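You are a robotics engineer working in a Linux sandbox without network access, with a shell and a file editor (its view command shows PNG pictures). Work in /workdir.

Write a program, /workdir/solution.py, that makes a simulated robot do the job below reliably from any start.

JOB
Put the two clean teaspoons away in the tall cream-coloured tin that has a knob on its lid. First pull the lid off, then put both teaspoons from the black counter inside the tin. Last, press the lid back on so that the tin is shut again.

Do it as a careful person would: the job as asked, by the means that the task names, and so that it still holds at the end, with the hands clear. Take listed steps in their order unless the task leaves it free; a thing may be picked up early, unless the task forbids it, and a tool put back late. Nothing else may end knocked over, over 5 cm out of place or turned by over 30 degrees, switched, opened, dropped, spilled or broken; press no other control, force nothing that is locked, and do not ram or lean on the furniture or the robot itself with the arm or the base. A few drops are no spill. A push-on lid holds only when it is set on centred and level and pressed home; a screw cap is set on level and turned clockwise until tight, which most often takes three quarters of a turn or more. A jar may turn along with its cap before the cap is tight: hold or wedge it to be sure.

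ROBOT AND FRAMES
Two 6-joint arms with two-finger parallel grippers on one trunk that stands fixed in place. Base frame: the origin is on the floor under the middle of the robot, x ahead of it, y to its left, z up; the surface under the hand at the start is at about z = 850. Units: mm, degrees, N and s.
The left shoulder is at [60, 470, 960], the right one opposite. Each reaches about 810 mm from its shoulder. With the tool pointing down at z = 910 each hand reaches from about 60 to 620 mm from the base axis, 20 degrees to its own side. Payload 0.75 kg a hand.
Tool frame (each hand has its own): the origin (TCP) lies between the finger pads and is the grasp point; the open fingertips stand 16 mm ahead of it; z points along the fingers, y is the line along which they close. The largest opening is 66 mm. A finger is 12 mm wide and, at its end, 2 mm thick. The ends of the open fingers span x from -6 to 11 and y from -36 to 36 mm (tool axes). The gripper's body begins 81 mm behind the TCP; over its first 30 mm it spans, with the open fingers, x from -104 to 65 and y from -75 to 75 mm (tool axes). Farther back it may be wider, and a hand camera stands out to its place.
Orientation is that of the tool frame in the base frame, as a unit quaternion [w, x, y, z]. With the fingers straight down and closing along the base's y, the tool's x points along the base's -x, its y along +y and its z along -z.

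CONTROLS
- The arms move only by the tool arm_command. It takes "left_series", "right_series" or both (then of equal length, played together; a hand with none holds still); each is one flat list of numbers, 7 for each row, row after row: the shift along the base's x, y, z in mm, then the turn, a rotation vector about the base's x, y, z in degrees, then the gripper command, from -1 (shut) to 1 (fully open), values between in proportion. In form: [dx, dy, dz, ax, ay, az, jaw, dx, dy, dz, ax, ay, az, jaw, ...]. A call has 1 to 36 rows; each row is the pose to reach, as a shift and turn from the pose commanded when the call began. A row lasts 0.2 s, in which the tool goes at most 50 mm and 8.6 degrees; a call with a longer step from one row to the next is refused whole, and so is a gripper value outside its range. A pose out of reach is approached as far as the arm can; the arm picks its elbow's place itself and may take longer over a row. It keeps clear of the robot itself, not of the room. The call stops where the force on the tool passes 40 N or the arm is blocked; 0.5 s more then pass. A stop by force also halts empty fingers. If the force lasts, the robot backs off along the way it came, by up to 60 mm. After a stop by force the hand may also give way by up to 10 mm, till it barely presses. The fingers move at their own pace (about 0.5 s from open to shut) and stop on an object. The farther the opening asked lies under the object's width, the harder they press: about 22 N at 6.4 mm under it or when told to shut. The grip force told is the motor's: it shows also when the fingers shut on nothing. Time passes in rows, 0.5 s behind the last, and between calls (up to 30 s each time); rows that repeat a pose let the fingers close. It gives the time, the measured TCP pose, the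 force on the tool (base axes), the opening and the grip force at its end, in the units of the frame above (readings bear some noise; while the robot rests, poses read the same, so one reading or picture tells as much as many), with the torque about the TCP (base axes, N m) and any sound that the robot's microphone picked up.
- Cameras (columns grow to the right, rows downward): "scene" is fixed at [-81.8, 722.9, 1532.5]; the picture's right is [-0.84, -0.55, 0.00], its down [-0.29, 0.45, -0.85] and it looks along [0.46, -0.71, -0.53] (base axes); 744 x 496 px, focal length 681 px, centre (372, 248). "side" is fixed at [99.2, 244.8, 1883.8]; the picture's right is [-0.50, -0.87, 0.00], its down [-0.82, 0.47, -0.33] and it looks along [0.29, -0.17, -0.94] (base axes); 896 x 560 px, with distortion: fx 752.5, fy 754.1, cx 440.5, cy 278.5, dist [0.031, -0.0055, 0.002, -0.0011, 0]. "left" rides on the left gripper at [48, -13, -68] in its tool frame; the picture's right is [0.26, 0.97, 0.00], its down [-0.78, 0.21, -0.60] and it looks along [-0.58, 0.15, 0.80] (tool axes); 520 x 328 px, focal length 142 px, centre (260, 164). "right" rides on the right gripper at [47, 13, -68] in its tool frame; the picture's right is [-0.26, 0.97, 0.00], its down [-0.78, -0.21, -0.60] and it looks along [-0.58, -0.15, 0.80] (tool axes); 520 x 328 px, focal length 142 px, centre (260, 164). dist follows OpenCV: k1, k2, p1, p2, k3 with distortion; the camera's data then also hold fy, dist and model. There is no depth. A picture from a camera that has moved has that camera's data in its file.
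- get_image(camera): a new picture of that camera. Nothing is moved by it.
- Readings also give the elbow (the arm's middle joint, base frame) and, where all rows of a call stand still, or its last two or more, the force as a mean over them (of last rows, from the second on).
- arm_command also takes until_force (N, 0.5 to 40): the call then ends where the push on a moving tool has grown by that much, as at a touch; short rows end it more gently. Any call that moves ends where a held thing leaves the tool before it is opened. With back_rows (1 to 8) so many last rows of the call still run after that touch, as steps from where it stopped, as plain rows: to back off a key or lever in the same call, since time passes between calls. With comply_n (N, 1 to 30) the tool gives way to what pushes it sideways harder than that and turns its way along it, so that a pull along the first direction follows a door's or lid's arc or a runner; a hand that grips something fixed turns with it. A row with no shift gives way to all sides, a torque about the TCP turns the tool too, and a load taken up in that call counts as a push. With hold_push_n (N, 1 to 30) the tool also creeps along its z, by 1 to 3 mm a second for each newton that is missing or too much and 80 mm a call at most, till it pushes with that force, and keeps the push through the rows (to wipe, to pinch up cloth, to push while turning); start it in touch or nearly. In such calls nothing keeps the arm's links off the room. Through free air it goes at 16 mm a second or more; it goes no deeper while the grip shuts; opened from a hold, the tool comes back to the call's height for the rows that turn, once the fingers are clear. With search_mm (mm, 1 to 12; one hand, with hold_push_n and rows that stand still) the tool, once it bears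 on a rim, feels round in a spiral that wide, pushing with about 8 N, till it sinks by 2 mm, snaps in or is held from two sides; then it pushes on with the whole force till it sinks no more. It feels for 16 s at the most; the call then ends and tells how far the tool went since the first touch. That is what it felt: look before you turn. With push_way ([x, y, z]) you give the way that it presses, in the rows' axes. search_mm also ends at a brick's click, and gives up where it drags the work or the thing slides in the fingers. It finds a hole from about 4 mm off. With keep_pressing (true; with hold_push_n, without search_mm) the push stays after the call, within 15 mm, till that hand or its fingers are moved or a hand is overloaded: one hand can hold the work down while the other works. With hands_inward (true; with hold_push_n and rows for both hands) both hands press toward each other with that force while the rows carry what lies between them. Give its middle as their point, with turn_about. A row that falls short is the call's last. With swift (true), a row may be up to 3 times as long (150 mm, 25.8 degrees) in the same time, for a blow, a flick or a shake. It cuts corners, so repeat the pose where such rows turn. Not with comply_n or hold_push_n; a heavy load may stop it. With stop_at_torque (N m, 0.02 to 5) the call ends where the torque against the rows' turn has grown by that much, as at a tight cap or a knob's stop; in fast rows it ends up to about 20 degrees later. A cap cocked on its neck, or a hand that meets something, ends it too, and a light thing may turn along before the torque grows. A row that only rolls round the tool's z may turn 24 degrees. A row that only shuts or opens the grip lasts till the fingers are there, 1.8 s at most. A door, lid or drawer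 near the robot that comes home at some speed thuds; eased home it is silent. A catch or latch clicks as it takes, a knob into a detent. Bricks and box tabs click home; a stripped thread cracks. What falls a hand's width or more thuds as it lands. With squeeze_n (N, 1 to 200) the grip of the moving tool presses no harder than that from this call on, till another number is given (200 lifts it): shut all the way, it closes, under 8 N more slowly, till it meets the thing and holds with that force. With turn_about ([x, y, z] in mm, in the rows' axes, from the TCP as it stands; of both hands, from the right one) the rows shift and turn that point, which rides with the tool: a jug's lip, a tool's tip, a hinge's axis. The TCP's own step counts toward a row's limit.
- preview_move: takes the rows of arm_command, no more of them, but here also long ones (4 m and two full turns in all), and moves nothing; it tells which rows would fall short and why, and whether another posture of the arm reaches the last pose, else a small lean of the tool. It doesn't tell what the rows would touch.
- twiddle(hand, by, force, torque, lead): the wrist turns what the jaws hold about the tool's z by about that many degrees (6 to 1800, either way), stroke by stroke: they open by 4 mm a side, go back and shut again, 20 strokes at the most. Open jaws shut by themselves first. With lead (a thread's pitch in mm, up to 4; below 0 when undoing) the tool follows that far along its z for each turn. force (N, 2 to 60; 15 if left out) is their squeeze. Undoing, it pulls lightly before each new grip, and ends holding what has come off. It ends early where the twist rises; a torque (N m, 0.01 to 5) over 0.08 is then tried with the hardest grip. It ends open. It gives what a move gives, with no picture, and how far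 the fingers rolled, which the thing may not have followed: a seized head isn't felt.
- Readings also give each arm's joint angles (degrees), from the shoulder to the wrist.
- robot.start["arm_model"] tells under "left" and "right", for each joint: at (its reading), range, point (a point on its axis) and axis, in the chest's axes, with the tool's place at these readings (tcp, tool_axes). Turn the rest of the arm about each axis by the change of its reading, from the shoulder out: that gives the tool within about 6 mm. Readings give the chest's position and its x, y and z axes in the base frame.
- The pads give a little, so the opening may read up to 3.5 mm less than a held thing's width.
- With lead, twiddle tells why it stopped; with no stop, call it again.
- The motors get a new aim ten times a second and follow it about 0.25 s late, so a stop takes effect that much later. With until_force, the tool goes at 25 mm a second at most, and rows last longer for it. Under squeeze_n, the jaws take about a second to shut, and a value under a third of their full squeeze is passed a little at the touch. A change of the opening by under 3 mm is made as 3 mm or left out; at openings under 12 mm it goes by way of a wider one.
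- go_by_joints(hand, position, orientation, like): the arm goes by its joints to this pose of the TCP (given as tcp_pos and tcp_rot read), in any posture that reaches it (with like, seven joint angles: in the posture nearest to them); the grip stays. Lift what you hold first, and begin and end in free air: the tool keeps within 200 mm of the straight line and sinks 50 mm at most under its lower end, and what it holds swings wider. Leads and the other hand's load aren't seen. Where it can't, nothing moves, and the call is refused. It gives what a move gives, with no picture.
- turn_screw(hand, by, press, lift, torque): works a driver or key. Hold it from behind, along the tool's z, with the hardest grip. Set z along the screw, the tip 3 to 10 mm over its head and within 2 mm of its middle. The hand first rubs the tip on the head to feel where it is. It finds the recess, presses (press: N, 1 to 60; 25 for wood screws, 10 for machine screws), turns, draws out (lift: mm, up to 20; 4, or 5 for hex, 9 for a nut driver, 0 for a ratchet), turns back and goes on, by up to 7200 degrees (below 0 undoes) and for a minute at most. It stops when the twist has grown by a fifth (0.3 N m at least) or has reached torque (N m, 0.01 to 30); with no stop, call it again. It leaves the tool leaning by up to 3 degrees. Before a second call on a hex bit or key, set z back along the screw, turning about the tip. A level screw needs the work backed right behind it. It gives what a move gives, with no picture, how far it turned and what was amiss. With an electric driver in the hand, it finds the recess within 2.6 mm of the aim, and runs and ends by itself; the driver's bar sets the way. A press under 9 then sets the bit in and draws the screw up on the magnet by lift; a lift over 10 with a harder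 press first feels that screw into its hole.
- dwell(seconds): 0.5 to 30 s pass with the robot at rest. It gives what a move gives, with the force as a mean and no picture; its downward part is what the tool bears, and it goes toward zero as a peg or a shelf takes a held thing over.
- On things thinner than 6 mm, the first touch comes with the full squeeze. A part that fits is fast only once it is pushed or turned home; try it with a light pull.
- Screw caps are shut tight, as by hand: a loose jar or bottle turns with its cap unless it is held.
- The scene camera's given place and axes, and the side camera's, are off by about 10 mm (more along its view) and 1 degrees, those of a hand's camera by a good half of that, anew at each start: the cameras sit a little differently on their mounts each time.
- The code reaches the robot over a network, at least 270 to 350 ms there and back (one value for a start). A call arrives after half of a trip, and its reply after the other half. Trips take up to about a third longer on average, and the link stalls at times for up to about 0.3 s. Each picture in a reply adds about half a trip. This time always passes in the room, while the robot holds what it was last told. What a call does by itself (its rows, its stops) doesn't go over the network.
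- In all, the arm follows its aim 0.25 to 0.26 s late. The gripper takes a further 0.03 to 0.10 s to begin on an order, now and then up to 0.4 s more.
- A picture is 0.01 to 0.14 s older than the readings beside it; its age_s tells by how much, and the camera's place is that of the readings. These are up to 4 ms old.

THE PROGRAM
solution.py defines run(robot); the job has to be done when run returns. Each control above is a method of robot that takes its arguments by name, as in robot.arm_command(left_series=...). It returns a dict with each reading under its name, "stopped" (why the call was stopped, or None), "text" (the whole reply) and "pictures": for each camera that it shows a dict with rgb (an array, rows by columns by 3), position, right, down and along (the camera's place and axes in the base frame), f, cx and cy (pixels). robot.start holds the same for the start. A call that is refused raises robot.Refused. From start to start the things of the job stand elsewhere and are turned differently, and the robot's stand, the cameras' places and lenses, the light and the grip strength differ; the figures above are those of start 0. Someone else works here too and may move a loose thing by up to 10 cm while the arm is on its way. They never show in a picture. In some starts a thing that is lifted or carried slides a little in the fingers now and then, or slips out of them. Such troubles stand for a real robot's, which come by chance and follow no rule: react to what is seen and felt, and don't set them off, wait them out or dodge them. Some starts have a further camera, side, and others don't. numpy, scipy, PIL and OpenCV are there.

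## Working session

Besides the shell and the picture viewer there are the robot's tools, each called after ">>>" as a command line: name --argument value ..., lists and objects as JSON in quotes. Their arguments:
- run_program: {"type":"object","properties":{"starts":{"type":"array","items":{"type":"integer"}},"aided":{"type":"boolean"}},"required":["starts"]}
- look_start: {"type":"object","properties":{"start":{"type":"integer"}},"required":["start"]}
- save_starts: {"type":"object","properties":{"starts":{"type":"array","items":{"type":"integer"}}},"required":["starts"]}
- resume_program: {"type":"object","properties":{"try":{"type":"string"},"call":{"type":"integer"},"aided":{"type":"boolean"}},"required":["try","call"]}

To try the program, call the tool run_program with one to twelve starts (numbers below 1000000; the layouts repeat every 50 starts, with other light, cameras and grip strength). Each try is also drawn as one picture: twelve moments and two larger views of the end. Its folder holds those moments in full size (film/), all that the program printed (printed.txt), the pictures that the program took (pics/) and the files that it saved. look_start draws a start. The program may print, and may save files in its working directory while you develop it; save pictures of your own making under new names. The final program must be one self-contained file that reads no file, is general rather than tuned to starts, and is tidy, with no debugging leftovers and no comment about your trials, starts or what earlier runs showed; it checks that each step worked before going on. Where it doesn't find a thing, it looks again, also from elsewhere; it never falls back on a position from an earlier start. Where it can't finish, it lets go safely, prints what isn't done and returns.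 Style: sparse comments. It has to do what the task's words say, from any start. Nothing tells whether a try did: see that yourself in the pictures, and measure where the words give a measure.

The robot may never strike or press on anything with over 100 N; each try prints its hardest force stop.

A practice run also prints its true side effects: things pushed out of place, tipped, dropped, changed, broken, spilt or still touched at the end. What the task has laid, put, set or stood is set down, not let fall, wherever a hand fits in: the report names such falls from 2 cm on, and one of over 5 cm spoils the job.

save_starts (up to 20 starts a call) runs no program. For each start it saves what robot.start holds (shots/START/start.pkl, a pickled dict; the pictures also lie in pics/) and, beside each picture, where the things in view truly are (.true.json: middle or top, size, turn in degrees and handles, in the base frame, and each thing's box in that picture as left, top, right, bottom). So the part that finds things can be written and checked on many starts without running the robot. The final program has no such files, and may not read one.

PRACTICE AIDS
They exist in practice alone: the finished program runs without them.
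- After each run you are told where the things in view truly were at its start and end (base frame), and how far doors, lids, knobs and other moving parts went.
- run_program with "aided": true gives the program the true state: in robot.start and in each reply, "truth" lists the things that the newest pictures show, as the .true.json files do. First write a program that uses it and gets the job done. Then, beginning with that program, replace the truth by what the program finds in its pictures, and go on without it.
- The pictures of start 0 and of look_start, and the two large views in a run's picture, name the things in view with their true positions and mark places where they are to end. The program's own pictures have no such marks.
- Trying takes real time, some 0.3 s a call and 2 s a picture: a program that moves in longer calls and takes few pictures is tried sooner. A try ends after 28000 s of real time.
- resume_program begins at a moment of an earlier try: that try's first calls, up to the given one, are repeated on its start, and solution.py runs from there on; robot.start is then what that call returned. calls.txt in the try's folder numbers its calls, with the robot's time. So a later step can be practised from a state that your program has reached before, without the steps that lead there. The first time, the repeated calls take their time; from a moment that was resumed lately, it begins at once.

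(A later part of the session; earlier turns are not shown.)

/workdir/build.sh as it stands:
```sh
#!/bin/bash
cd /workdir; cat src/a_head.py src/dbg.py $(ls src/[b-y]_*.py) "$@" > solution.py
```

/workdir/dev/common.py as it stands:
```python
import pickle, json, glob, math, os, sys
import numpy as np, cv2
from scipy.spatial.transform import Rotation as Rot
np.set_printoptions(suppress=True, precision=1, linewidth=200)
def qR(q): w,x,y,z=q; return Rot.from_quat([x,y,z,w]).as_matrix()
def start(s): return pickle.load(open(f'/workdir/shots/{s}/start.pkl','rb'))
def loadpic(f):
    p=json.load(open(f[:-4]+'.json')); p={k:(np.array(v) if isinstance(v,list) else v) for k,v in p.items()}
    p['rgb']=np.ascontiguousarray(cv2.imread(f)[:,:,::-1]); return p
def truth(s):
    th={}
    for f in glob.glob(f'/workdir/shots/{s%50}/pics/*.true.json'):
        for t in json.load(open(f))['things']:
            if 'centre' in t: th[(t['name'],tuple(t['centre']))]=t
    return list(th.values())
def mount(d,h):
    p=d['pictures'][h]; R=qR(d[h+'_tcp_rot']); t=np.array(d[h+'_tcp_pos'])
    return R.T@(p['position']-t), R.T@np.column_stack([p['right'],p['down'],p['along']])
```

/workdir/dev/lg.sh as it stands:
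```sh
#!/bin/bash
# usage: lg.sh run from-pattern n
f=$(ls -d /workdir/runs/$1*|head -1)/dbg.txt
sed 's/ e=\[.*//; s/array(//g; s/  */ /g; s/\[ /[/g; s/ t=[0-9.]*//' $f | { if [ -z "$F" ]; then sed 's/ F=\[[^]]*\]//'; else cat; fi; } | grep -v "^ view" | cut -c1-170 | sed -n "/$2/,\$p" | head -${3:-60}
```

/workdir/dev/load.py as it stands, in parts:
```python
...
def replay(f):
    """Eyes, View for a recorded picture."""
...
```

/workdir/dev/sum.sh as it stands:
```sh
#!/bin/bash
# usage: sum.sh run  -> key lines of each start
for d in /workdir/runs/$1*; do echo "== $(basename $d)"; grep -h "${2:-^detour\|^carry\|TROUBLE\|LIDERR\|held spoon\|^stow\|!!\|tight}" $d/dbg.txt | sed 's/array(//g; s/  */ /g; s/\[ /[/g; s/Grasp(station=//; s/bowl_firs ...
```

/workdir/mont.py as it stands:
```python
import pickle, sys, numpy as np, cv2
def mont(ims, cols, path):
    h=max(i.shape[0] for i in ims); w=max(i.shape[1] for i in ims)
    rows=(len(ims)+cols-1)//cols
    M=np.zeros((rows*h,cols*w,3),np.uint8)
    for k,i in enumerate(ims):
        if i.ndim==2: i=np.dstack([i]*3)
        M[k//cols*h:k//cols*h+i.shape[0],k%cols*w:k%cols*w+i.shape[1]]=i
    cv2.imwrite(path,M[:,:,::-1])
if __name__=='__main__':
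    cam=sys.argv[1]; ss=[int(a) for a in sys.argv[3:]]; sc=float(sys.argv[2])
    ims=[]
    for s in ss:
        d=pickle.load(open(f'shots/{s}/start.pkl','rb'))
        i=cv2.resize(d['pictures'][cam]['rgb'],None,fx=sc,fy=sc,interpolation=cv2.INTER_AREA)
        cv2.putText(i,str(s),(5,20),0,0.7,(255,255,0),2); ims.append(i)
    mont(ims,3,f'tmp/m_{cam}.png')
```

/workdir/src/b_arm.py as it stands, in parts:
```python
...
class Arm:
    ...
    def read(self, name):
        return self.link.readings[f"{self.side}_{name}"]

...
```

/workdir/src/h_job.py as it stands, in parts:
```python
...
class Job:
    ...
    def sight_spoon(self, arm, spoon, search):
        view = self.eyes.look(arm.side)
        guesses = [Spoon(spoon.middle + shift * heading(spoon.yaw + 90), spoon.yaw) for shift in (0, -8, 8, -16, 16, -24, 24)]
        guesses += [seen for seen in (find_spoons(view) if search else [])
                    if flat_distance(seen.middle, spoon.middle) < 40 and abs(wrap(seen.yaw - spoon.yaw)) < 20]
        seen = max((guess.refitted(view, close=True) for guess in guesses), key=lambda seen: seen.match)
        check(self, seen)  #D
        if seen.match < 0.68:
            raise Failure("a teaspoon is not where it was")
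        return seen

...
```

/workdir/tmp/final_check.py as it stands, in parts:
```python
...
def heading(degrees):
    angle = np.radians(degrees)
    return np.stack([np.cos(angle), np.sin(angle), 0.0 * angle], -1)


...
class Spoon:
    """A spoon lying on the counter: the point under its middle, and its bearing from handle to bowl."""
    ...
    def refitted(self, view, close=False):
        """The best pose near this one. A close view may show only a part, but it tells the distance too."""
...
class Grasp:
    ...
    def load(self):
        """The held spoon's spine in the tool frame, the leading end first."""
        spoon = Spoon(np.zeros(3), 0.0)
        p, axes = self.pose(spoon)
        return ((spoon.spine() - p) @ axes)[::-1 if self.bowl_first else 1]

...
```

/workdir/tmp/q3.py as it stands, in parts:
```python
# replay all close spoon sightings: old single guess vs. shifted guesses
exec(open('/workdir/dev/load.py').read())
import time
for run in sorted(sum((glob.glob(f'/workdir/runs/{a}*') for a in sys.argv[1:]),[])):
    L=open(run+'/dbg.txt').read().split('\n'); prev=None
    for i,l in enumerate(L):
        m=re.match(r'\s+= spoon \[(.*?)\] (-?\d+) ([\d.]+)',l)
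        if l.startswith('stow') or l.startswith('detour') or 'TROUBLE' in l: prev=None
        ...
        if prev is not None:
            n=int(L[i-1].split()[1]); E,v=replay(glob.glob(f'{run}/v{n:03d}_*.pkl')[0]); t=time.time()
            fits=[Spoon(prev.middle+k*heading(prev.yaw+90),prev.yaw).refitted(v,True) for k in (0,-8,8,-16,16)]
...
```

View /workdir/tmp/s.png

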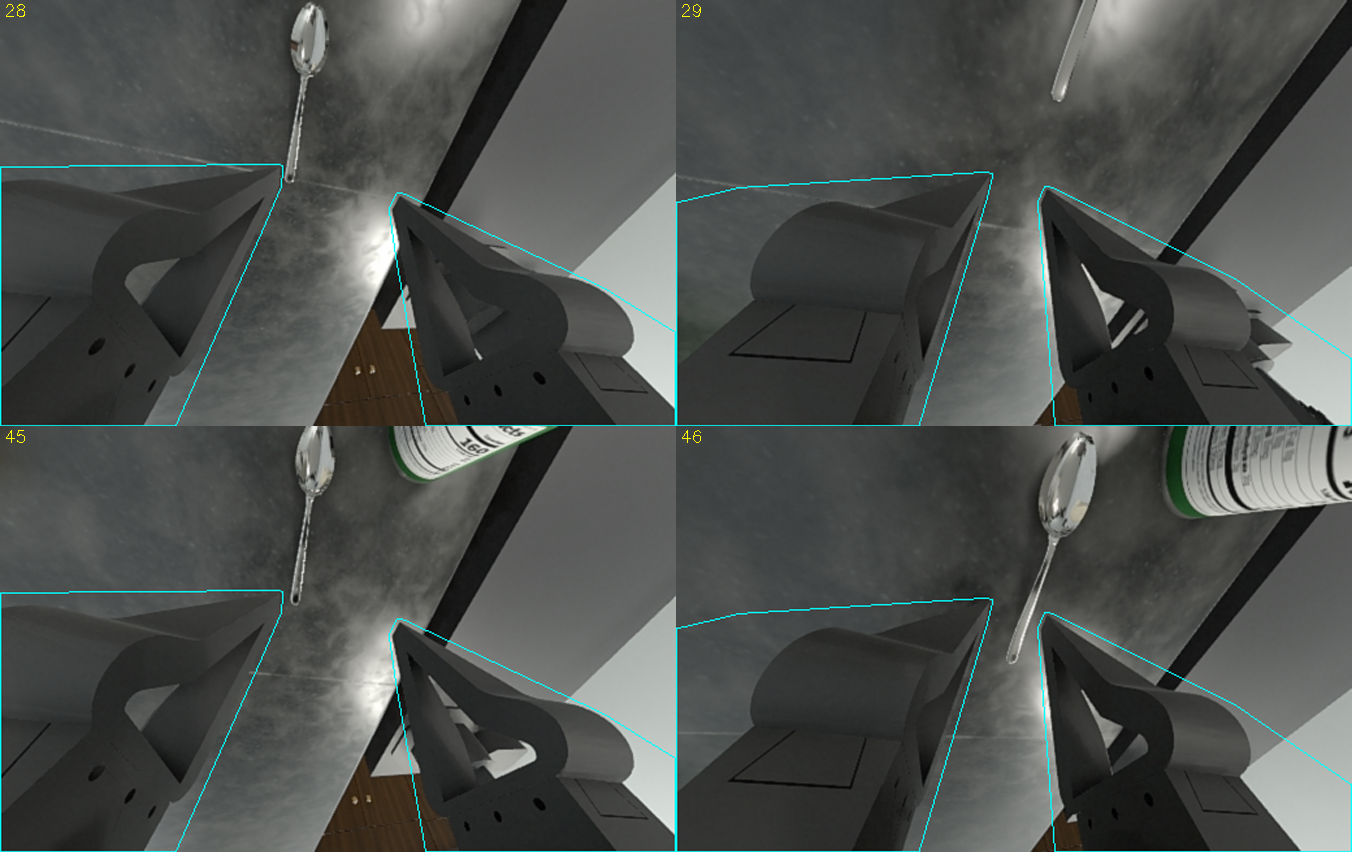

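```bash
cd /workdir && grep -B1 "= spoon.*\] -\?[0-9]* 0\.\(4[0-9]*\|5[0-9]*\|6[0-9]*\|7[0-5]*\) " runs/03[0-6]*/dbg.txt | sed 's/array(//; s/  */ /g; s/runs.//; s/dbg.txt//' | grep -v '^--' | paste - - | cut -c1-170
```

```text
030_start105/- view 29 left [86]	030_start105/: = spoon [409.9 255.1 845.5] 270 0.71 ('err', [-0.1, 5.1]), 0)
030_start124/- view 29 left [88]	030_start124/: = spoon [459.5 147.8 844.9] 270 0.55 ('err', [-0.5, -2.2]), 0)
030_start124/- view 54 right [159]	030_start124/: = spoon [ 430.6 -219.9 850.7] 266 0.61 ('err', [ 4.6, -12.9]), 4)
030_start124/- view 55 right [161]	030_start124/: = spoon [ 428.6 -218.4 850.7] 264 0.54 ('err', [ 2.6, -11.4]), 2)
030_start143/- view 29 left [87]	030_start143/: = spoon [455.9 201. 844.2] 268 0.66 ('err', [-4.1, 1. ]), -2)
031_start111/- view 29 left [85]	031_start111/: = spoon [408.4 148.5 850. ] 270 0.72 ('err', [-1.6, -1.5]), 0)
031_start144/- view 46 left [134]	031_start144/: = spoon [460.3 161.6 852.1] 270 0.71 ('err', [0.3, 1.6]), 1)
032_start118/- view 28 left [84]	032_start118/: = spoon [458.7 250.8 848.5] 270 0.72 ('err', [-1.3, 0.8]), 0)
032_start119/- view 60 left [173]	032_start119/: = spoon [336.5 263.5 850. ] 260 0.49 ('err', [-2.5, -1.5]), 0)
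032_start119/- view 91 left [247]	032_start119/: = spoon [336.5 263.8 850. ] 260 0.47 ('err', [-2.5, -1.2]), 0)
```

```bash
cd /workdir && cat > tmp/q4.py <<'EOF'
exec(open('/workdir/dev/load.py').read())
res=[]
for run in sorted(sum((glob.glob(f'/workdir/runs/{a}*') for a in sys.argv[1:]),[])):
    if not os.path.exists(run+'/dbg.txt'): continue
    L=open(run+'/dbg.txt').read().split('\n')
    for i,l in enumerate(L):
        m=re.match(r'\s+= spoon \[(.*?)\] (-?\d+) ([\d.]+)',l)
        if not m or not .3<float(m[3])<.85: continue
        s=Spoon([float(x) for x in m[1].split()],float(m[2]),float(m[3]))
        n=int(L[i-1].split()[1]); E,v=replay(glob.glob(f'{run}/v{n:03d}_*.pkl')[0])
        fits=[Spoon(s.middle+k*heading(s.yaw+90),s.yaw).refitted(v,True) for k in (0,-8,8,-16,16,-24,24)]
        print(run[-12:],n,'old',s.match,[round(f.match,2) for f in fits])
EOF
python3 tmp/q4.py 02 03
```

```text
s/022_start1 21 old 0.74 [0.94, 0.94, 0.95, 0.94, 0.03, 0.08, 0.04]
s/022_start1 22 old 0.8 [0.88, 0.89, 0.88, 0.88, 0.26, 0.65, 0.29]
s/022_start9 21 old 0.65 [0.9, 0.9, 0.9, 0.86, 0.17, 0.08, 0.17]
s/022_start9 22 old 0.68 [0.78, 0.78, 0.79, 0.48, 0.25, 0.49, 0.26]
024_start101 14 old 0.65 [0.91, 0.91, 0.91, 0.46, 0.23, 0.32, 0.21]
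024_start101 17 old 0.71 [0.93, 0.93, 0.93, 0.93, 0.47, 0.41, 0.54]
024_start101 20 old 0.75 [0.96, 0.96, 0.96, 0.96, 0.96, 0.47, 0.48]
024_start101 23 old 0.75 [0.97, 0.97, 0.97, 0.65, 0.97, 0.52, 0.59]
024_start101 50 old 0.79 [1.0, 1.0, 1.0, 0.53, 0.59, 0.53, 0.37]
024_start101 53 old 0.84 [1.0, 1.0, 1.0, 1.0, 1.0, 0.6, 0.64]
024_start101 56 old 0.79 [1.0, 1.0, 1.0, 0.64, 1.0, 0.22, 0.35]
024_start101 68 old 0.7 [0.93, 0.93, 0.93, 0.93, 0.09, 0.47, 0.11]
024_start101 71 old 0.65 [0.87, 0.87, 0.87, 0.15, 0.09, 0.25, 0.04]
024_start101 74 old 0.84 [0.84, 0.85, 0.85, 0.41, 0.84, 0.31, 0.23]
024_start109 14 old 0.69 [0.85, 0.85, 0.85, 0.35, 0.2, 0.31, 0.21]
024_start109 17 old 0.67 [0.89, 0.89, 0.89, 0.47, 0.32, 0.48, 0.28]
024_start109 20 old 0.78 [0.83, 0.83, 0.83, 0.83, 0.39, 0.47, 0.39]
024_start109 23 old 0.67 [0.89, 0.89, 0.89, 0.66, 0.53, 0.58, 0.53]
024_start109 26 old 0.81 [0.97, 0.97, 0.97, 0.13, 0.06, 0.21, 0.36]
024_start109 47 old 0.74 [0.78, 0.81, 0.8, 0.32, 0.56, 0.33, 0.53]
025_start101 22 old 0.67 [0.9, 0.9, 0.9, 0.53, 0.4, 0.31, 0.27]
026_start101 22 old 0.61 [0.83, 0.83, 0.83, 0.83, 0.48, 0.4, 0.47]
026_start101 27 old 0.83 [1.0, 1.0, 1.0, 0.6, 0.52, 0.6, 0.46]
027_start101 28 old 0.79 [0.99, 0.99, 0.99, 0.96, 0.22, 0.35, 0.21]
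027_start109 28 old 0.72 [0.94, 0.94, 0.94, 0.55, 0.22, 0.5, 0.21]
028_start100 28 old 0.57 [0.79, 0.79, 0.79, 0.45, 0.46, 0.47, 0.5]
028_start133 29 old 0.75 [0.96, 0.97, 0.96, 0.05, 0.04, 0.07, 0.03]
028_start133 55 old 0.8 [1.0, 1.0, 1.0, 0.07, 0.02, 0.03, 0.05]
029_start104 29 old 0.81 [0.97, 0.97, 0.97, 0.58, 0.55, 0.53, 0.51]
029_start104 35 old 0.62 [0.63, 0.61, 0.61, 0.3, 0.61, 0.26, 0.32]
029_start110 40 old 0.81 [0.95, 0.95, 0.95, 0.46, 0.46, 0.53, 0.54]
029_start112 46 old 0.82 [1.0, 1.0, 1.0, 0.18, 0.12, 0.24, 0.07]
029_start167 53 old 0.6 [1.0, 1.0, 1.0, 0.66, 1.0, 0.65, 0.1]
029_start175 29 old 0.76 [0.98, 0.98, 0.98, 0.98, 0.28, 0.42, 0.28]
029_start183 29 old 0.77 [0.99, 0.99, 0.99, 0.99, 0.99, 0.52, 0.45]
030_start102 38 old 0.84 [0.99, 0.99, 0.99, 0.21, 0.05, 0.2, 0.11]
030_start105 29 old 0.71 [0.93, 0.93, 0.93, 0.54, 0.24, 0.54, 0.24]
030_start124 29 old 0.55 [0.77, 0.77, 0.77, 0.52, 0.27, 0.24, 0.27]
030_start124 54 old 0.61 [0.83, 0.84, 0.83, 0.84, 0.13, 0.15, 0.18]
030_start124 55 old 0.54 [0.76, 0.76, 0.76, 0.76, 0.23, 0.38, 0.23]
030_start143 29 old 0.66 [0.88, 0.88, 0.89, 0.58, 0.89, 0.58, 0.36]
030_start160 38 old 0.77 [0.97, 0.97, 0.97, 0.97, 0.97, 0.44, 0.53]
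031_start103 29 old 0.77 [0.99, 0.98, 0.99, 0.52, 0.46, 0.4, 0.34]
031_start103 38 old 0.77 [0.94, 0.94, 0.94, 0.28, 0.16, 0.28, 0.1]
031_start108 29 old 0.8 [0.97, 0.97, 0.97, 0.99, 0.49, 0.36, 0.49]
031_start111 29 old 0.72 [0.94, 0.94, 0.94, 0.94, 0.58, 0.54, 0.41]
031_start129 29 old 0.81 [1.0, 1.0, 1.0, 1.0, 1.0, 0.59, 0.59]
031_start129 46 old 0.79 [1.0, 1.0, 1.0, 0.25, 1.0, 0.57, 0.38]
031_start140 29 old 0.79 [0.99, 0.99, 0.99, 0.52, 0.45, 0.17, 0.51]
031_start144 29 old 0.78 [1.0, 1.0, 1.0, 1.0, 1.0, 0.54, 0.58]
031_start144 46 old 0.71 [0.93, 0.93, 0.93, 0.93, 0.58, 0.32, 0.33]
032_start118 28 old 0.72 [0.94, 0.94, 0.95, 0.6, 0.54, 0.6, 0.46]
032_start119 60 old 0.49 [0.7, 0.72, 0.7, 0.68, 0.34, 0.46, 0.34]
032_start119 90 old 0.84 [1.0, 1.0, 1.0, 1.0, 0.47, 0.1, 0.47]
032_start119 91 old 0.47 [0.69, 0.69, 0.69, 0.68, 0.37, 0.49, 0.36]
032_start137 28 old 0.84 [0.93, 0.93, 0.93, 0.59, 0.26, 0.49, 0.23]
032_start194 28 old 0.82 [1.0, 1.0, 1.0, 1.0, 1.0, 0.47, 0.3]
033_start187 46 old 0.8 [0.81, 0.8, 0.8, 0.8, 0.47, 0.42, 0.33]
```

```bash
cd /workdir && sed -i 's/if seen.match < 0.68:/if seen.match < 0.62:/' src/h_job.py && ./build.sh && python3 -c "import ast;ast.parse(open('solution.py').read())"
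```

```text
(no output)
```

>>> run_program --starts '[116,135,136,138,139,141,142,145,146,148,149]' --aided true

```text
start 116: the program ran to its end; ended at 773 s after 382 calls; force stops 0; side effects: none; picture: runs/037_start116/film.png
truly, at the start (base frame, mm): tea canister middle [584.0, 79.0, 917.0], turned 95.0 degrees; teaspoon middle [460.0, 200.0, 857.0], turned -90.0 degrees; teaspoon middle [480.0, -190.0, 857.0], turned -90.0 degrees; can of tomatoes middle [380.0, 0.0, 905.0], turned -90.0 degrees; ramekin middle [400.0, -360.0, 873.0], turned -90.0 degrees; kitchen scale tare button middle [354.0, -635.0, 869.0], slid to -0.0 (shut 0.0, open 2.0); kitchen scale middle [440.0, -580.0, 859.0], turned -90.0 degrees; lid middle [584.0, 79.0, 993.0], turned 95.0 degrees; mortar middle [648.0, -412.0, 895.0], turned -90.0 degrees
truly, at the end (base frame, mm): tea canister middle [578.0, 74.0, 917.0], turned 93.0 degrees; teaspoon middle [598.0, 64.0, 920.0], turned 156.0 degrees; teaspoon middle [575.0, 76.0, 907.0], turned 53.0 degrees; ramekin middle [400.0, -360.0, 873.0], turned -90.0 degrees; kitchen scale middle [440.0, -580.0, 859.0], turned -90.0 degrees; kitchen scale tare button middle [354.0, -635.0, 869.0], slid to -0.0 (shut 0.0, open 2.0); garlic bulb middle [619.0, 519.0, 877.0], turned -90.0 degrees; garlic skin middle [608.0, 517.0, 866.0], turned -90.0 degrees; garlic skin middle [613.0, 506.0, 866.0], turned -90.0 degrees; mortar middle [648.0, -412.0, 895.0], turned -90.0 degrees; garlic skin middle [628.0, 507.0, 866.0], turned -90.0 degrees; pestle middle [670.0, -620.0, 869.0], turned -65.0 degrees
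truly, parts that move: kitchen scale tare button slides from 0 (shut) to 2 (open) mm: -0 at the start, -0 to -0 on the way, -0 at the end; dial turns from 0 (shut) to 355 (open) degrees: 0 at the start, 0 to 0 on the way, 0 at the end
  trouble: stow_spoon 96 the fingers missed a teaspoon
  trouble: stow_spoon 146 the fingers missed a teaspoon
  trouble: stow_spoon 185 a teaspoon is not where it was
  trouble: close_tin 309 something slipped out of the left hand

start 135: the program ran to its end; ended at 555 s after 287 calls; force stops 0; side effects: none; picture: runs/037_start135/film.png
truly, at the start (base frame, mm): tea canister middle [583.0, 43.0, 917.0], turned -125.0 degrees; teaspoon middle [410.0, 150.0, 857.0], turned -90.0 degrees; teaspoon middle [430.0, -240.0, 857.0], turned -90.0 degrees; can of tomatoes middle [330.0, -50.0, 905.0], turned -90.0 degrees; lid middle [583.0, 43.0, 993.0], turned -125.0 degrees; ramekin middle [350.0, -410.0, 873.0], turned -90.0 degrees
truly, at the end (base frame, mm): tea canister middle [583.0, 43.0, 917.0], turned -125.0 degrees; teaspoon middle [580.0, 41.0, 906.0], turned 111.0 degrees; teaspoon middle [589.0, 51.0, 914.0], turned -127.0 degrees; ramekin middle [350.0, -410.0, 873.0], turned -90.0 degrees; garlic bulb middle [569.0, 469.0, 877.0], turned -90.0 degrees; kitchen scale middle [390.0, -630.0, 859.0], turned -90.0 degrees; mortar middle [598.0, -462.0, 895.0], turned -90.0 degrees; garlic skin middle [558.0, 466.0, 866.0], turned -90.0 degrees; garlic skin middle [563.0, 455.0, 866.0], turned -90.0 degrees; garlic skin middle [565.0, 476.0, 866.0], turned -90.0 degrees; garlic skin middle [579.0, 457.0, 866.0], turned -90.0 degrees; garlic skin middle [579.0, 474.0, 866.0], turned -90.0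 degrees; kitchen scale tare button middle [304.0, -685.0, 869.0], slid to -0.0 (shut 0.0, open 2.0); pestle middle [620.0, -670.0, 869.0], turned -65.0 degrees
truly, parts that move: dial turns from 0 (shut) to 355 (open) degrees: 0 at the start, 0 to 0 on the way, 0 at the end; kitchen scale tare button slides from 0 (shut) to 2 (open) mm: -0 at the start, -0 to -0 on the way, -0 at the end
  trouble: stow_spoon 96 something slipped out of the left hand
  trouble: stow_spoon 143 the fingers missed a teaspoon

start 136: the program ran to its end; ended at 441 s after 239 calls; force stops 0; side effects: none; picture: runs/037_start136/film.png
truly, at the start (base frame, mm): tea canister middle [574.0, -26.0, 917.0], turned -165.0 degrees; teaspoon middle [410.0, 150.0, 857.0], turned -90.0 degrees; teaspoon middle [430.0, -240.0, 857.0], turned -90.0 degrees; can of tomatoes middle [330.0, -50.0, 905.0], turned -90.0 degrees; lid middle [574.0, -26.0, 993.0], turned -165.0 degrees; garlic skin middle [558.0, 467.0, 866.0], turned -90.0 degrees; garlic skin middle [563.0, 456.0, 866.0], turned -90.0 degrees; ramekin middle [350.0, -410.0, 873.0], turned -90.0 degrees
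truly, at the end (base frame, mm): tea canister middle [560.0, -15.0, 917.0], turned -172.0 degrees; teaspoon middle [566.0, -10.0, 906.0], turned 125.0 degrees; teaspoon middle [559.0, -13.0, 906.0], turned -149.0 degrees; ramekin middle [350.0, -410.0, 873.0], turned -90.0 degrees; mortar middle [598.0, -462.0, 895.0], turned -90.0 degrees; kitchen scale middle [390.0, -630.0, 859.0], turned -90.0 degrees; kitchen scale tare button middle [304.0, -685.0, 869.0], slid to -0.0 (shut 0.0, open 2.0); pestle middle [620.0, -670.0, 869.0], turned -65.0 degrees
truly, parts that move: kitchen scale tare button slides from 0 (shut) to 2 (open) mm: -0 at the start, -0 to -0 on the way, -0 at the end
  no snap 192
  no snap 214

start 138: the program ran to its end; ended at 357 s after 193 calls; force stops 0; side effects: none; picture: runs/037_start138/film.png
truly, at the start (base frame, mm): tea canister middle [603.0, 49.0, 917.0], turned -150.0 degrees; teaspoon middle [410.0, 250.0, 857.0], turned -90.0 degrees; teaspoon middle [430.0, -140.0, 857.0], turned -90.0 degrees; can of tomatoes middle [330.0, 50.0, 905.0], turned -90.0 degrees; kitchen scale tare button middle [304.0, -585.0, 869.0], slid to -0.0 (shut 0.0, open 2.0); kitchen scale middle [390.0, -530.0, 859.0], turned -90.0 degrees; ramekin middle [350.0, -310.0, 873.0], turned -90.0 degrees; lid middle [603.0, 49.0, 993.0], turned -150.0 degrees; mortar middle [598.0, -362.0, 895.0], turned -90.0 degrees; pestle middle [620.0, -570.0, 869.0], turned -65.0 degrees
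truly, at the end (base frame, mm): tea canister middle [604.0, 51.0, 917.0], turned -149.0 degrees; teaspoon middle [610.0, 44.0, 913.0], turned 135.0 degrees; teaspoon middle [592.0, 53.0, 910.0], turned 79.0 degrees; kitchen scale middle [390.0, -530.0, 859.0], turned -90.0 degrees; kitchen scale tare button middle [304.0, -585.0, 869.0], slid to -0.0 (shut 0.0, open 2.0); ramekin middle [350.0, -310.0, 873.0], turned -90.0 degrees; garlic bulb middle [569.0, 569.0, 877.0], turned -90.0 degrees; garlic skin middle [558.0, 567.0, 866.0], turned -90.0 degrees; garlic skin middle [563.0, 556.0, 866.0], turned -90.0 degrees; mortar middle [598.0, -362.0, 895.0], turned -90.0 degrees; garlic skin middle [578.0, 557.0, 866.0], turned -90.0 degrees; garlic skin middle [579.0, 574.0, 866.0], turned -90.0 degrees; pestle middle [620.0, -570.0, 869.0], turned -65.0 degrees
truly, parts that move: kitchen scale tare button slides from 0 (shut) to 2 (open) mm: -0 at the start, -0 to -0 on the way, -0 at the end

start 139: the program ran to its end; ended at 597 s after 294 calls; force stops 0; side effects: none; picture: runs/037_start139/film.png
truly, at the start (base frame, mm): tea canister middle [541.0, 86.0, 917.0], turned -162.0 degrees; teaspoon middle [410.0, 250.0, 857.0], turned -90.0 degrees; teaspoon middle [430.0, -140.0, 857.0], turned -90.0 degrees; can of tomatoes middle [330.0, 50.0, 905.0], turned -90.0 degrees; kitchen scale tare button middle [304.0, -585.0, 869.0], slid to -0.0 (shut 0.0, open 2.0); lid middle [541.0, 86.0, 993.0], turned -162.0 degrees; kitchen scale middle [390.0, -530.0, 859.0], turned -90.0 degrees; ramekin middle [350.0, -310.0, 873.0], turned -90.0 degrees; mortar middle [598.0, -362.0, 895.0], turned -90.0 degrees; pestle middle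 [620.0, -570.0, 869.0], turned -65.0 degrees
truly, at the end (base frame, mm): tea canister middle [538.0, 86.0, 917.0], turned -160.0 degrees; teaspoon middle [541.0, 89.0, 907.0], turned 139.0 degrees; teaspoon middle [534.0, 88.0, 907.0], turned -120.0 degrees; kitchen scale middle [390.0, -530.0, 859.0], turned -90.0 degrees; ramekin middle [350.0, -310.0, 873.0], turned -90.0 degrees; garlic bulb middle [569.0, 569.0, 877.0], turned -90.0 degrees; garlic skin middle [558.0, 567.0, 866.0], turned -90.0 degrees; garlic skin middle [563.0, 556.0, 866.0], turned -90.0 degrees; mortar middle [598.0, -362.0, 895.0], turned -90.0 degrees; garlic skin middle [578.0, 557.0, 866.0], turned -90.0 degrees; pestle middle [620.0, -570.0, 869.0], turned -65.0 degrees; lid middle [538.0, 86.0, 993.0], turned -170.0 degrees
truly, parts that move: kitchen scale tare button slides from 0 (shut) to 2 (open) mm: -0 at the start, -0 to -0 on the way, -0 at the end; dial turns from 0 (shut) to 355 (open) degrees: 0 at the start, 0 to 0 on the way, 0 at the end
  trouble: stow_spoon 100 the fingers missed a teaspoon
  trouble: stow_spoon 184 something slipped out of the right hand

start 141: the program ran to its end; ended at 364 s after 190 calls; force stops 0; side effects: none; picture: runs/037_start141/film.png
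truly, at the start (base frame, mm): tea canister middle [531.0, 83.0, 917.0], turned -147.0 degrees; teaspoon middle [410.0, 150.0, 857.0], turned -90.0 degrees; teaspoon middle [430.0, -240.0, 857.0], turned -90.0 degrees; can of tomatoes middle [330.0, -50.0, 905.0], turned -90.0 degrees; lid middle [531.0, 83.0, 993.0], turned -147.0 degrees; ramekin middle [350.0, -410.0, 873.0], turned -90.0 degrees
truly, at the end (base frame, mm): tea canister middle [532.0, 84.0, 917.0], turned -146.0 degrees; teaspoon middle [541.0, 79.0, 914.0], turned 132.0 degrees; teaspoon middle [532.0, 84.0, 906.0], turned -116.0 degrees; ramekin middle [350.0, -410.0, 873.0], turned -90.0 degrees; garlic bulb middle [569.0, 469.0, 877.0], turned -90.0 degrees; kitchen scale middle [390.0, -630.0, 859.0], turned -90.0 degrees; mortar middle [598.0, -462.0, 895.0], turned -90.0 degrees; garlic skin middle [558.0, 466.0, 866.0], turned -90.0 degrees; garlic skin middle [563.0, 455.0, 866.0], turned -90.0 degrees; garlic skin middle [565.0, 476.0, 866.0], turned -90.0 degrees; garlic skin middle [579.0, 457.0, 866.0], turned -90.0 degrees; garlic skin middle [579.0, 474.0, 866.0], turned -90.0 degrees; kitchen scale tare button middle [304.0, -685.0, 869.0], slid to -0.0 (shut 0.0, open 2.0); pestle middle [620.0, -670.0, 869.0], turned -65.0 degrees; lid middle [532.0, 84.0, 993.0], turned -147.0 degrees
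truly, parts that move: kitchen scale tare button slides from 0 (shut) to 2 (open) mm: -0 at the start, -0 to -0 on the way, -0 at the end

start 142: the program ran to its end; ended at 365 s after 190 calls; force stops 0; side effects: none; picture: runs/037_start142/film.png
truly, at the start (base frame, mm): tea canister middle [562.0, -16.0, 917.0], turned -146.0 degrees; teaspoon middle [460.0, 200.0, 857.0], turned -90.0 degrees; teaspoon middle [480.0, -190.0, 857.0], turned -90.0 degrees; can of tomatoes middle [380.0, 0.0, 905.0], turned -90.0 degrees; lid middle [562.0, -16.0, 993.0], turned -146.0 degrees; ramekin middle [400.0, -360.0, 873.0], turned -90.0 degrees
truly, at the end (base frame, mm): tea canister middle [569.0, -23.0, 917.0], turned -145.0 degrees; teaspoon middle [574.0, -19.0, 906.0], turned 127.0 degrees; teaspoon middle [567.0, -22.0, 906.0], turned -141.0 degrees; ramekin middle [400.0, -360.0, 873.0], turned -90.0 degrees; kitchen scale middle [440.0, -580.0, 859.0], turned -90.0 degrees; kitchen scale tare button middle [354.0, -635.0, 869.0], slid to -0.0 (shut 0.0, open 2.0); garlic bulb middle [619.0, 519.0, 877.0], turned -90.0 degrees; garlic skin middle [608.0, 516.0, 866.0], turned -90.0 degrees; garlic skin middle [613.0, 505.0, 866.0], turned -90.0 degrees; mortar middle [648.0, -412.0, 895.0], turned -90.0 degrees; garlic skin middle [629.0, 507.0, 866.0], turned -90.0 degrees; pestle middle [670.0, -620.0, 869.0], turned -65.0 degrees
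truly, parts that move: kitchen scale tare button slides from 0 (shut) to 2 (open) mm: -0 at the start, -0 to -0 on the way, -0 at the end

start 145: the program ran to its end; ended at 363 s after 195 calls; force stops 0; side effects: none; picture: runs/037_start145/film.png
truly, at the start (base frame, mm): tea canister middle [563.0, 28.0, 917.0], turned 102.0 degrees; teaspoon middle [410.0, 150.0, 857.0], turned -90.0 degrees; teaspoon middle [430.0, -240.0, 857.0], turned -90.0 degrees; can of tomatoes middle [330.0, -50.0, 905.0], turned -90.0 degrees; lid middle [563.0, 28.0, 993.0], turned 102.0 degrees; ramekin middle [350.0, -410.0, 873.0], turned -90.0 degrees; garlic bulb middle [569.0, 469.0, 877.0], turned -90.0 degrees; garlic skin middle [558.0, 467.0, 866.0], turned -90.0 degrees; garlic skin middle [563.0, 456.0, 866.0], turned -90.0 degrees; garlic skin middle [565.0, 476.0, 866.0], turned -90.0 degrees; garlic skin middle [578.0, 457.0, 866.0], turned -90.0 degrees; garlic skin middle [579.0, 474.0, 866.0], turned -90.0 degrees
truly, at the end (base frame, mm): tea canister middle [562.0, 30.0, 917.0], turned 105.0 degrees; teaspoon middle [575.0, 29.0, 915.0], turned 148.0 degrees; teaspoon middle [567.0, 29.0, 910.0], turned -145.0 degrees; ramekin middle [350.0, -410.0, 873.0], turned -90.0 degrees; garlic bulb middle [569.0, 469.0, 877.0], turned -90.0 degrees; garlic skin middle [558.0, 467.0, 866.0], turned -90.0 degrees; mortar middle [598.0, -462.0, 895.0], turned -90.0 degrees; garlic skin middle [563.0, 456.0, 866.0], turned -90.0 degrees; kitchen scale middle [390.0, -630.0, 859.0], turned -90.0 degrees; garlic skin middle [565.0, 476.0, 866.0], turned -90.0 degrees; garlic skin middle [578.0, 457.0, 866.0], turned -90.0 degrees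; garlic skin middle [579.0, 474.0, 866.0], turned -90.0 degrees; kitchen scale tare button middle [304.0, -685.0, 869.0], slid to -0.0 (shut 0.0, open 2.0); pestle middle [620.0, -670.0, 869.0], turned -65.0 degrees; bowl middle [750.0, 450.0, 884.0], turned -90.0 degrees
truly, parts that move: kitchen scale tare button slides from 0 (shut) to 2 (open) mm: -0 at the start, -0 to -0 on the way, -0 at the end

start 146: the program ran to its end; ended at 339 s after 183 calls; force stops 0; side effects: none; picture: runs/037_start146/film.png
truly, at the start (base frame, mm): tea canister middle [594.0, -68.0, 917.0], turned 175.0 degrees; teaspoon middle [410.0, 150.0, 857.0], turned -90.0 degrees; teaspoon middle [430.0, -240.0, 857.0], turned -90.0 degrees; can of tomatoes middle [330.0, -50.0, 905.0], turned -90.0 degrees; lid middle [594.0, -68.0, 993.0], turned 175.0 degrees; garlic bulb middle [569.0, 469.0, 877.0], turned -90.0 degrees; garlic skin middle [558.0, 467.0, 866.0], turned -90.0 degrees; garlic skin middle [563.0, 456.0, 866.0], turned -90.0 degrees; garlic skin middle [578.0, 457.0, 866.0], turned -90.0 degrees; ramekin middle [350.0, -410.0, 873.0], turned -90.0 degrees
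truly, at the end (base frame, mm): tea canister middle [596.0, -71.0, 917.0], turned 172.0 degrees; teaspoon middle [595.0, -64.0, 909.0], turned -54.0 degrees; teaspoon middle [604.0, -65.0, 914.0], turned -142.0 degrees; ramekin middle [350.0, -410.0, 873.0], turned -90.0 degrees; garlic bulb middle [569.0, 469.0, 877.0], turned -90.0 degrees; kitchen scale middle [390.0, -630.0, 859.0], turned -90.0 degrees; mortar middle [598.0, -462.0, 895.0], turned -90.0 degrees; garlic skin middle [563.0, 456.0, 866.0], turned -90.0 degrees; garlic skin middle [578.0, 457.0, 866.0], turned -90.0 degrees; kitchen scale tare button middle [304.0, -685.0, 869.0], slid to -0.0 (shut 0.0, open 2.0); pestle middle [620.0, -670.0, 869.0], turned -65.0 degrees
truly, parts that move: kitchen scale tare button slides from 0 (shut) to 2 (open) mm: -0 at the start, -0 to -0 on the way, -0 at the end

start 148: the program ran to its end; ended at 371 s after 197 calls; force stops 0; side effects: none; picture: runs/037_start148/film.png
truly, at the start (base frame, mm): tea canister middle [546.0, -35.0, 917.0], turned 101.0 degrees; teaspoon middle [410.0, 250.0, 857.0], turned -90.0 degrees; teaspoon middle [430.0, -140.0, 857.0], turned -90.0 degrees; can of tomatoes middle [330.0, 50.0, 905.0], turned -90.0 degrees; lid middle [546.0, -35.0, 993.0], turned 101.0 degrees; ramekin middle [350.0, -310.0, 873.0], turned -90.0 degrees
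truly, at the end (base frame, mm): tea canister middle [547.0, -33.0, 917.0], turned 101.0 degrees; teaspoon middle [548.0, -31.0, 906.0], turned 148.0 degrees; teaspoon middle [542.0, -28.0, 906.0], turned -144.0 degrees; kitchen scale middle [390.0, -530.0, 859.0], turned -90.0 degrees; kitchen scale tare button middle [304.0, -585.0, 869.0], slid to -0.0 (shut 0.0, open 2.0); ramekin middle [350.0, -310.0, 873.0], turned -90.0 degrees; garlic bulb middle [569.0, 569.0, 877.0], turned -90.0 degrees; garlic skin middle [558.0, 567.0, 866.0], turned -90.0 degrees; garlic skin middle [563.0, 556.0, 866.0], turned -90.0 degrees; mortar middle [598.0, -362.0, 895.0], turned -90.0 degrees; garlic skin middle [578.0, 557.0, 866.0], turned -90.0 degrees; garlic skin middle [579.0, 574.0, 866.0], turned -90.0 degrees; pestle middle [620.0, -570.0, 869.0], turned -65.0 degrees
truly, parts that move: kitchen scale tare button slides from 0 (shut) to 2 (open) mm: -0 at the start, -0 to -0 on the way, -0 at the end

start 149: the program ran to its end; ended at 440 s after 226 calls; force stops 0; side effects: none; picture: runs/037_start149/film.png
truly, at the start (base frame, mm): tea canister middle [607.0, 68.0, 917.0], turned 86.0 degrees; teaspoon middle [460.0, 150.0, 857.0], turned -90.0 degrees; teaspoon middle [480.0, -240.0, 857.0], turned -90.0 degrees; can of tomatoes middle [380.0, -50.0, 905.0], turned -90.0 degrees; lid middle [607.0, 68.0, 993.0], turned 86.0 degrees; ramekin middle [400.0, -410.0, 873.0], turned -90.0 degrees
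truly, at the end (base frame, mm): tea canister middle [604.0, 64.0, 917.0], turned 85.0 degrees; teaspoon middle [621.0, 63.0, 917.0], turned 150.0 degrees; teaspoon middle [601.0, 62.0, 907.0], turned 132.0 degrees; ramekin middle [400.0, -410.0, 873.0], turned -90.0 degrees; kitchen scale middle [440.0, -630.0, 859.0], turned -90.0 degrees; kitchen scale tare button middle [354.0, -685.0, 869.0], slid to -0.0 (shut 0.0, open 2.0); mortar middle [648.0, -462.0, 895.0], turned -90.0 degrees
truly, parts that move: kitchen scale tare button slides from 0 (shut) to 2 (open) mm: -0 at the start, -0 to -0 on the way, -0 at the end
  trouble: stow_spoon 120 a teaspoon is not where it was
```

```bash
cd /workdir && dev/sum.sh 037 '^detour\|TROUBLE\|LIDERR\|!!\|hook' | grep -v '!! pop'; dev/lg.sh 037_start116 '^stow' 24;  dev/lg.sh 037_start139 '^stow' 26
```

```text
== 037_start116
TROUBLE stow_spoon the fingers missed a teaspoon
TROUBLE stow_spoon the fingers missed a teaspoon
TROUBLE stow_spoon a teaspoon is not where it was
 !!  stopped in row 9 (left hand): the held thing left the tool; the commanded pose is now the measured one
TROUBLE close_tin something slipped out of the left hand
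 hook 180
 = LIDERR  0.9 -2.8 -0.2 tilt 12
 !! snap 
== 037_start135
 !!  stopped in row 4 (left hand): the held thing left the tool; the commanded pose is now the measured one
TROUBLE stow_spoon something slipped out of the left hand
TROUBLE stow_spoon the fingers missed a teaspoon
 hook 90
 = LIDERR  2.9 -4.1 0.5 tilt 11
 !! snap 
== 037_start136
 hook 180
 = LIDERR  -0.4 -3.4 1.2 tilt 7
 hook 90
 = LIDERR  -0.1 -6.1 -0.0 tilt 13
 hook -90
 = LIDERR  -0.4 -8.3 7.1 tilt 14
 !! snap 
== 037_start138
 hook 90
 = LIDERR  1.3 -4.0 -2.5 tilt 11
 !! snap 
== 037_start139
TROUBLE stow_spoon the fingers missed a teaspoon
 !!  stopped in row 1 (right hand): the held thing left the tool; the commanded pose is now the measured one
TROUBLE stow_spoon something slipped out of the right hand
 hook 180
 = LIDERR  -1.1 -1.6 -0.3 tilt 10
 !! snap 
== 037_start141
 hook 180
 = LIDERR  -1.1 -1.7 0.1 tilt 11
 !! snap 
== 037_start142
 hook 180
 = LIDERR  0.9 1.8 -0.5 tilt 12
 !! snap 
== 037_start145
 hook 180
 = LIDERR  -1.0 0.1 -0.9 tilt 13
 !! snap 
== 037_start146
 hook 180
 = LIDERR  3.7 1.0 1.7 tilt 13
 !! snap 
== 037_start148
 hook 90
 = LIDERR  4.6 -2.1 -0.7 tilt 11
 !! snap 
== 037_start149
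TROUBLE stow_spoon a teaspoon is not where it was
 !! thud 
 hook 180
 = LIDERR  1.4 -2.4 -1.3 tilt 12
 !! snap 
stow left Grasp(station=45, bowl_first=True, lean=12) 37.21819850394646
[78] r travel p=[479.7 -54.2 1127.9] err=[-2.5 -0.4 2.5] tilt=36.0 w=66.0
 = tea [586.4 67. 988.5] [2.7 -1.4] 0.99 107 ('err', [3.4, -11. , 4. ]), 0)
[81] l travel p=[441.3 240.7 967. ] err=[0.6 0.4 0.4] tilt=11.9 w=65.6
 = spoon [479.6 210.8 839.6] 268 1.0 ('err', [19.6, 10.8]), -2)
[83] l move p=[480.8 240.3 887.4] err=[0.4 -1.1 1.2] tilt=12.0 w=31.6
 = spoon [464.4 204. 841.9] 270 0.91 ('err', [4.4, 4. ]), 0)
[85] l move p=[464.6 232.6 888.4] err=[-0.1 -1.9 -0. ] tilt=12.1 w=31.6
 = spoon [463.2 204.5 844.1] 268 0.91 ('err', [3.2, 4.5]), -2)
[87] l move p=[464.6 234.6 877.1] err=[0.3 -0.4 -0.5] tilt=12.1 w=31.6
[88] l move p=[464.3 235.3 867.9] err=[-0. 0.3 0.3] tilt=11.9 w=31.6
[89] l move p=[465.2 235.4 865. ] err=[0.9 0.4 0.4] tilt=12.0 w=31.6
[90] l move p=[464.3 236. 861.7] err=[-0. 1. 0.1] tilt=11.9 w=31.6
[91] l move p=[466.2 235.3 860.8] err=[1.9 0.3 2.2] tilt=12.0 w=31.3
[92] l move p=[467.2 234.2 860.3] err=[2.9 -0.8 4.7] tilt=12.4 w=30.8
[93] l relax p=[467.4 233.6 862.1] err=None tilt=12.6 w=31.6
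[94] l grip p=[467.9 233.4 863.7] err=None tilt=12.6 w=0.0
[95] l grip p=[468.2 233.4 864. ] err=None tilt=12.5 w=32.0
[96] l move p=[455.2 242.5 923.6] err=[1.7 1.2 0. ] tilt=11.9 w=32.0
TROUBLE stow_spoon the fingers missed a teaspoon
[97] l grip p=[455.4 242.2 925.9] err=None tilt=12.0 w=44.0
[98] l travel p=[389. 469.7 1148. ] err=[-1. -0.3 -1.9] tilt=19.5 w=44.0
[99] r grip p=[481. -52.2 1127.3] err=None tilt=36.3 w=66.0
[100] r travel p=[388.5 -467.8 1149.7] err=[-1.5 2.2 -0.2] tilt=19.9 w=66.0
stow left Grasp(station=45, bowl_first=True, lean=24) 32.21848087021064
[83] r travel p=[447.2 -46.1 1133.3] err=[1.1 0.6 -2.6] tilt=35.7 w=66.0
 = tea [538.1 77.9 990.3] [2.9 -0.8] 1.0 112 ('err', [-1.9, -7.1, 5.8]), 0)
[86] l travel p=[380.4 291.8 965.2] err=[-1.2 -0.9 -0.7] tilt=24.0 w=66.0
 = spoon [418.8 249. 850. ] 270 1.0 ('err', [8.8, -1. ]), 0)
[88] l move p=[421.3 282.2 898.3] err=[2.8 0.7 2.4] tilt=24.3 w=32.0
 = spoon [411.1 250.6 847.1] 270 0.84 ('err', [1.1, 0.6]), 0)
[90] l move p=[412.4 283.4 893. ] err=[1.3 0.3 0. ] tilt=24.0 w=32.0
 = spoon [411.2 249.1 847.8] 270 0.85 ('err', [1.2, -0.9]), 0)
[92] l move p=[411.6 282.4 878.4] err=[0.7 0.8 -0.4] tilt=23.9 w=32.0
[93] l move p=[411.2 281.2 868.9] err=[0.3 -0.4 0.1] tilt=24.1 w=32.0
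[94] l move p=[410.3 281.3 865.6] err=[-0.6 -0.3 -0.2] tilt=24.1 w=32.0
[95] l move p=[412.1 281.4 863.5] err=[1.2 -0.2 0.9] tilt=24.1 w=31.7
[96] l move p=[413.3 281.1 862.9] err=[2.4 -0.5 3.3] tilt=24.4 w=31.4
[97] l relax p=[414.6 280.4 865.1] err=None tilt=24.5 w=32.0
[98] l grip p=[414.9 280.4 865.4] err=None tilt=24.5 w=1.7
[99] l grip p=[415.1 280.5 865.6] err=None tilt=24.5 w=31.7
[100] l move p=[400.4 287.7 924.5] err=[0.5 0.1 -0.3] tilt=23.8 w=31.7
TROUBLE stow_spoon the fingers missed a teaspoon
[101] l grip p=[400.7 287.3 927.2] err=None tilt=23.9 w=43.6
[102] l travel p=[387.9 469.6 1149.8] err=[-2.1 -0.4 -0.1] tilt=19.6 w=43.6
[103] r grip p=[447.9 -43.1 1131.9] err=None tilt=35.8 w=66.0
[104] r travel p=[390.4 -471.2 1149.2] err=[0.4 -1.2 -0.7] tilt=20.1 w=66.0
[105] l travel p=[333.8 75.7 1105. ] err=[-1.5 -1.1 0.1] tilt=14.8 w=65.7
[107] l travel p=[413.9 280.4 1104.4] err=[0.7 -1.8 -0.5] tilt=9.9 w=65.7
[109] l travel p=[504.4 533.1 1104.9] err=[-1.2 0.5 0. ] tilt=14.9 w=65.7
```

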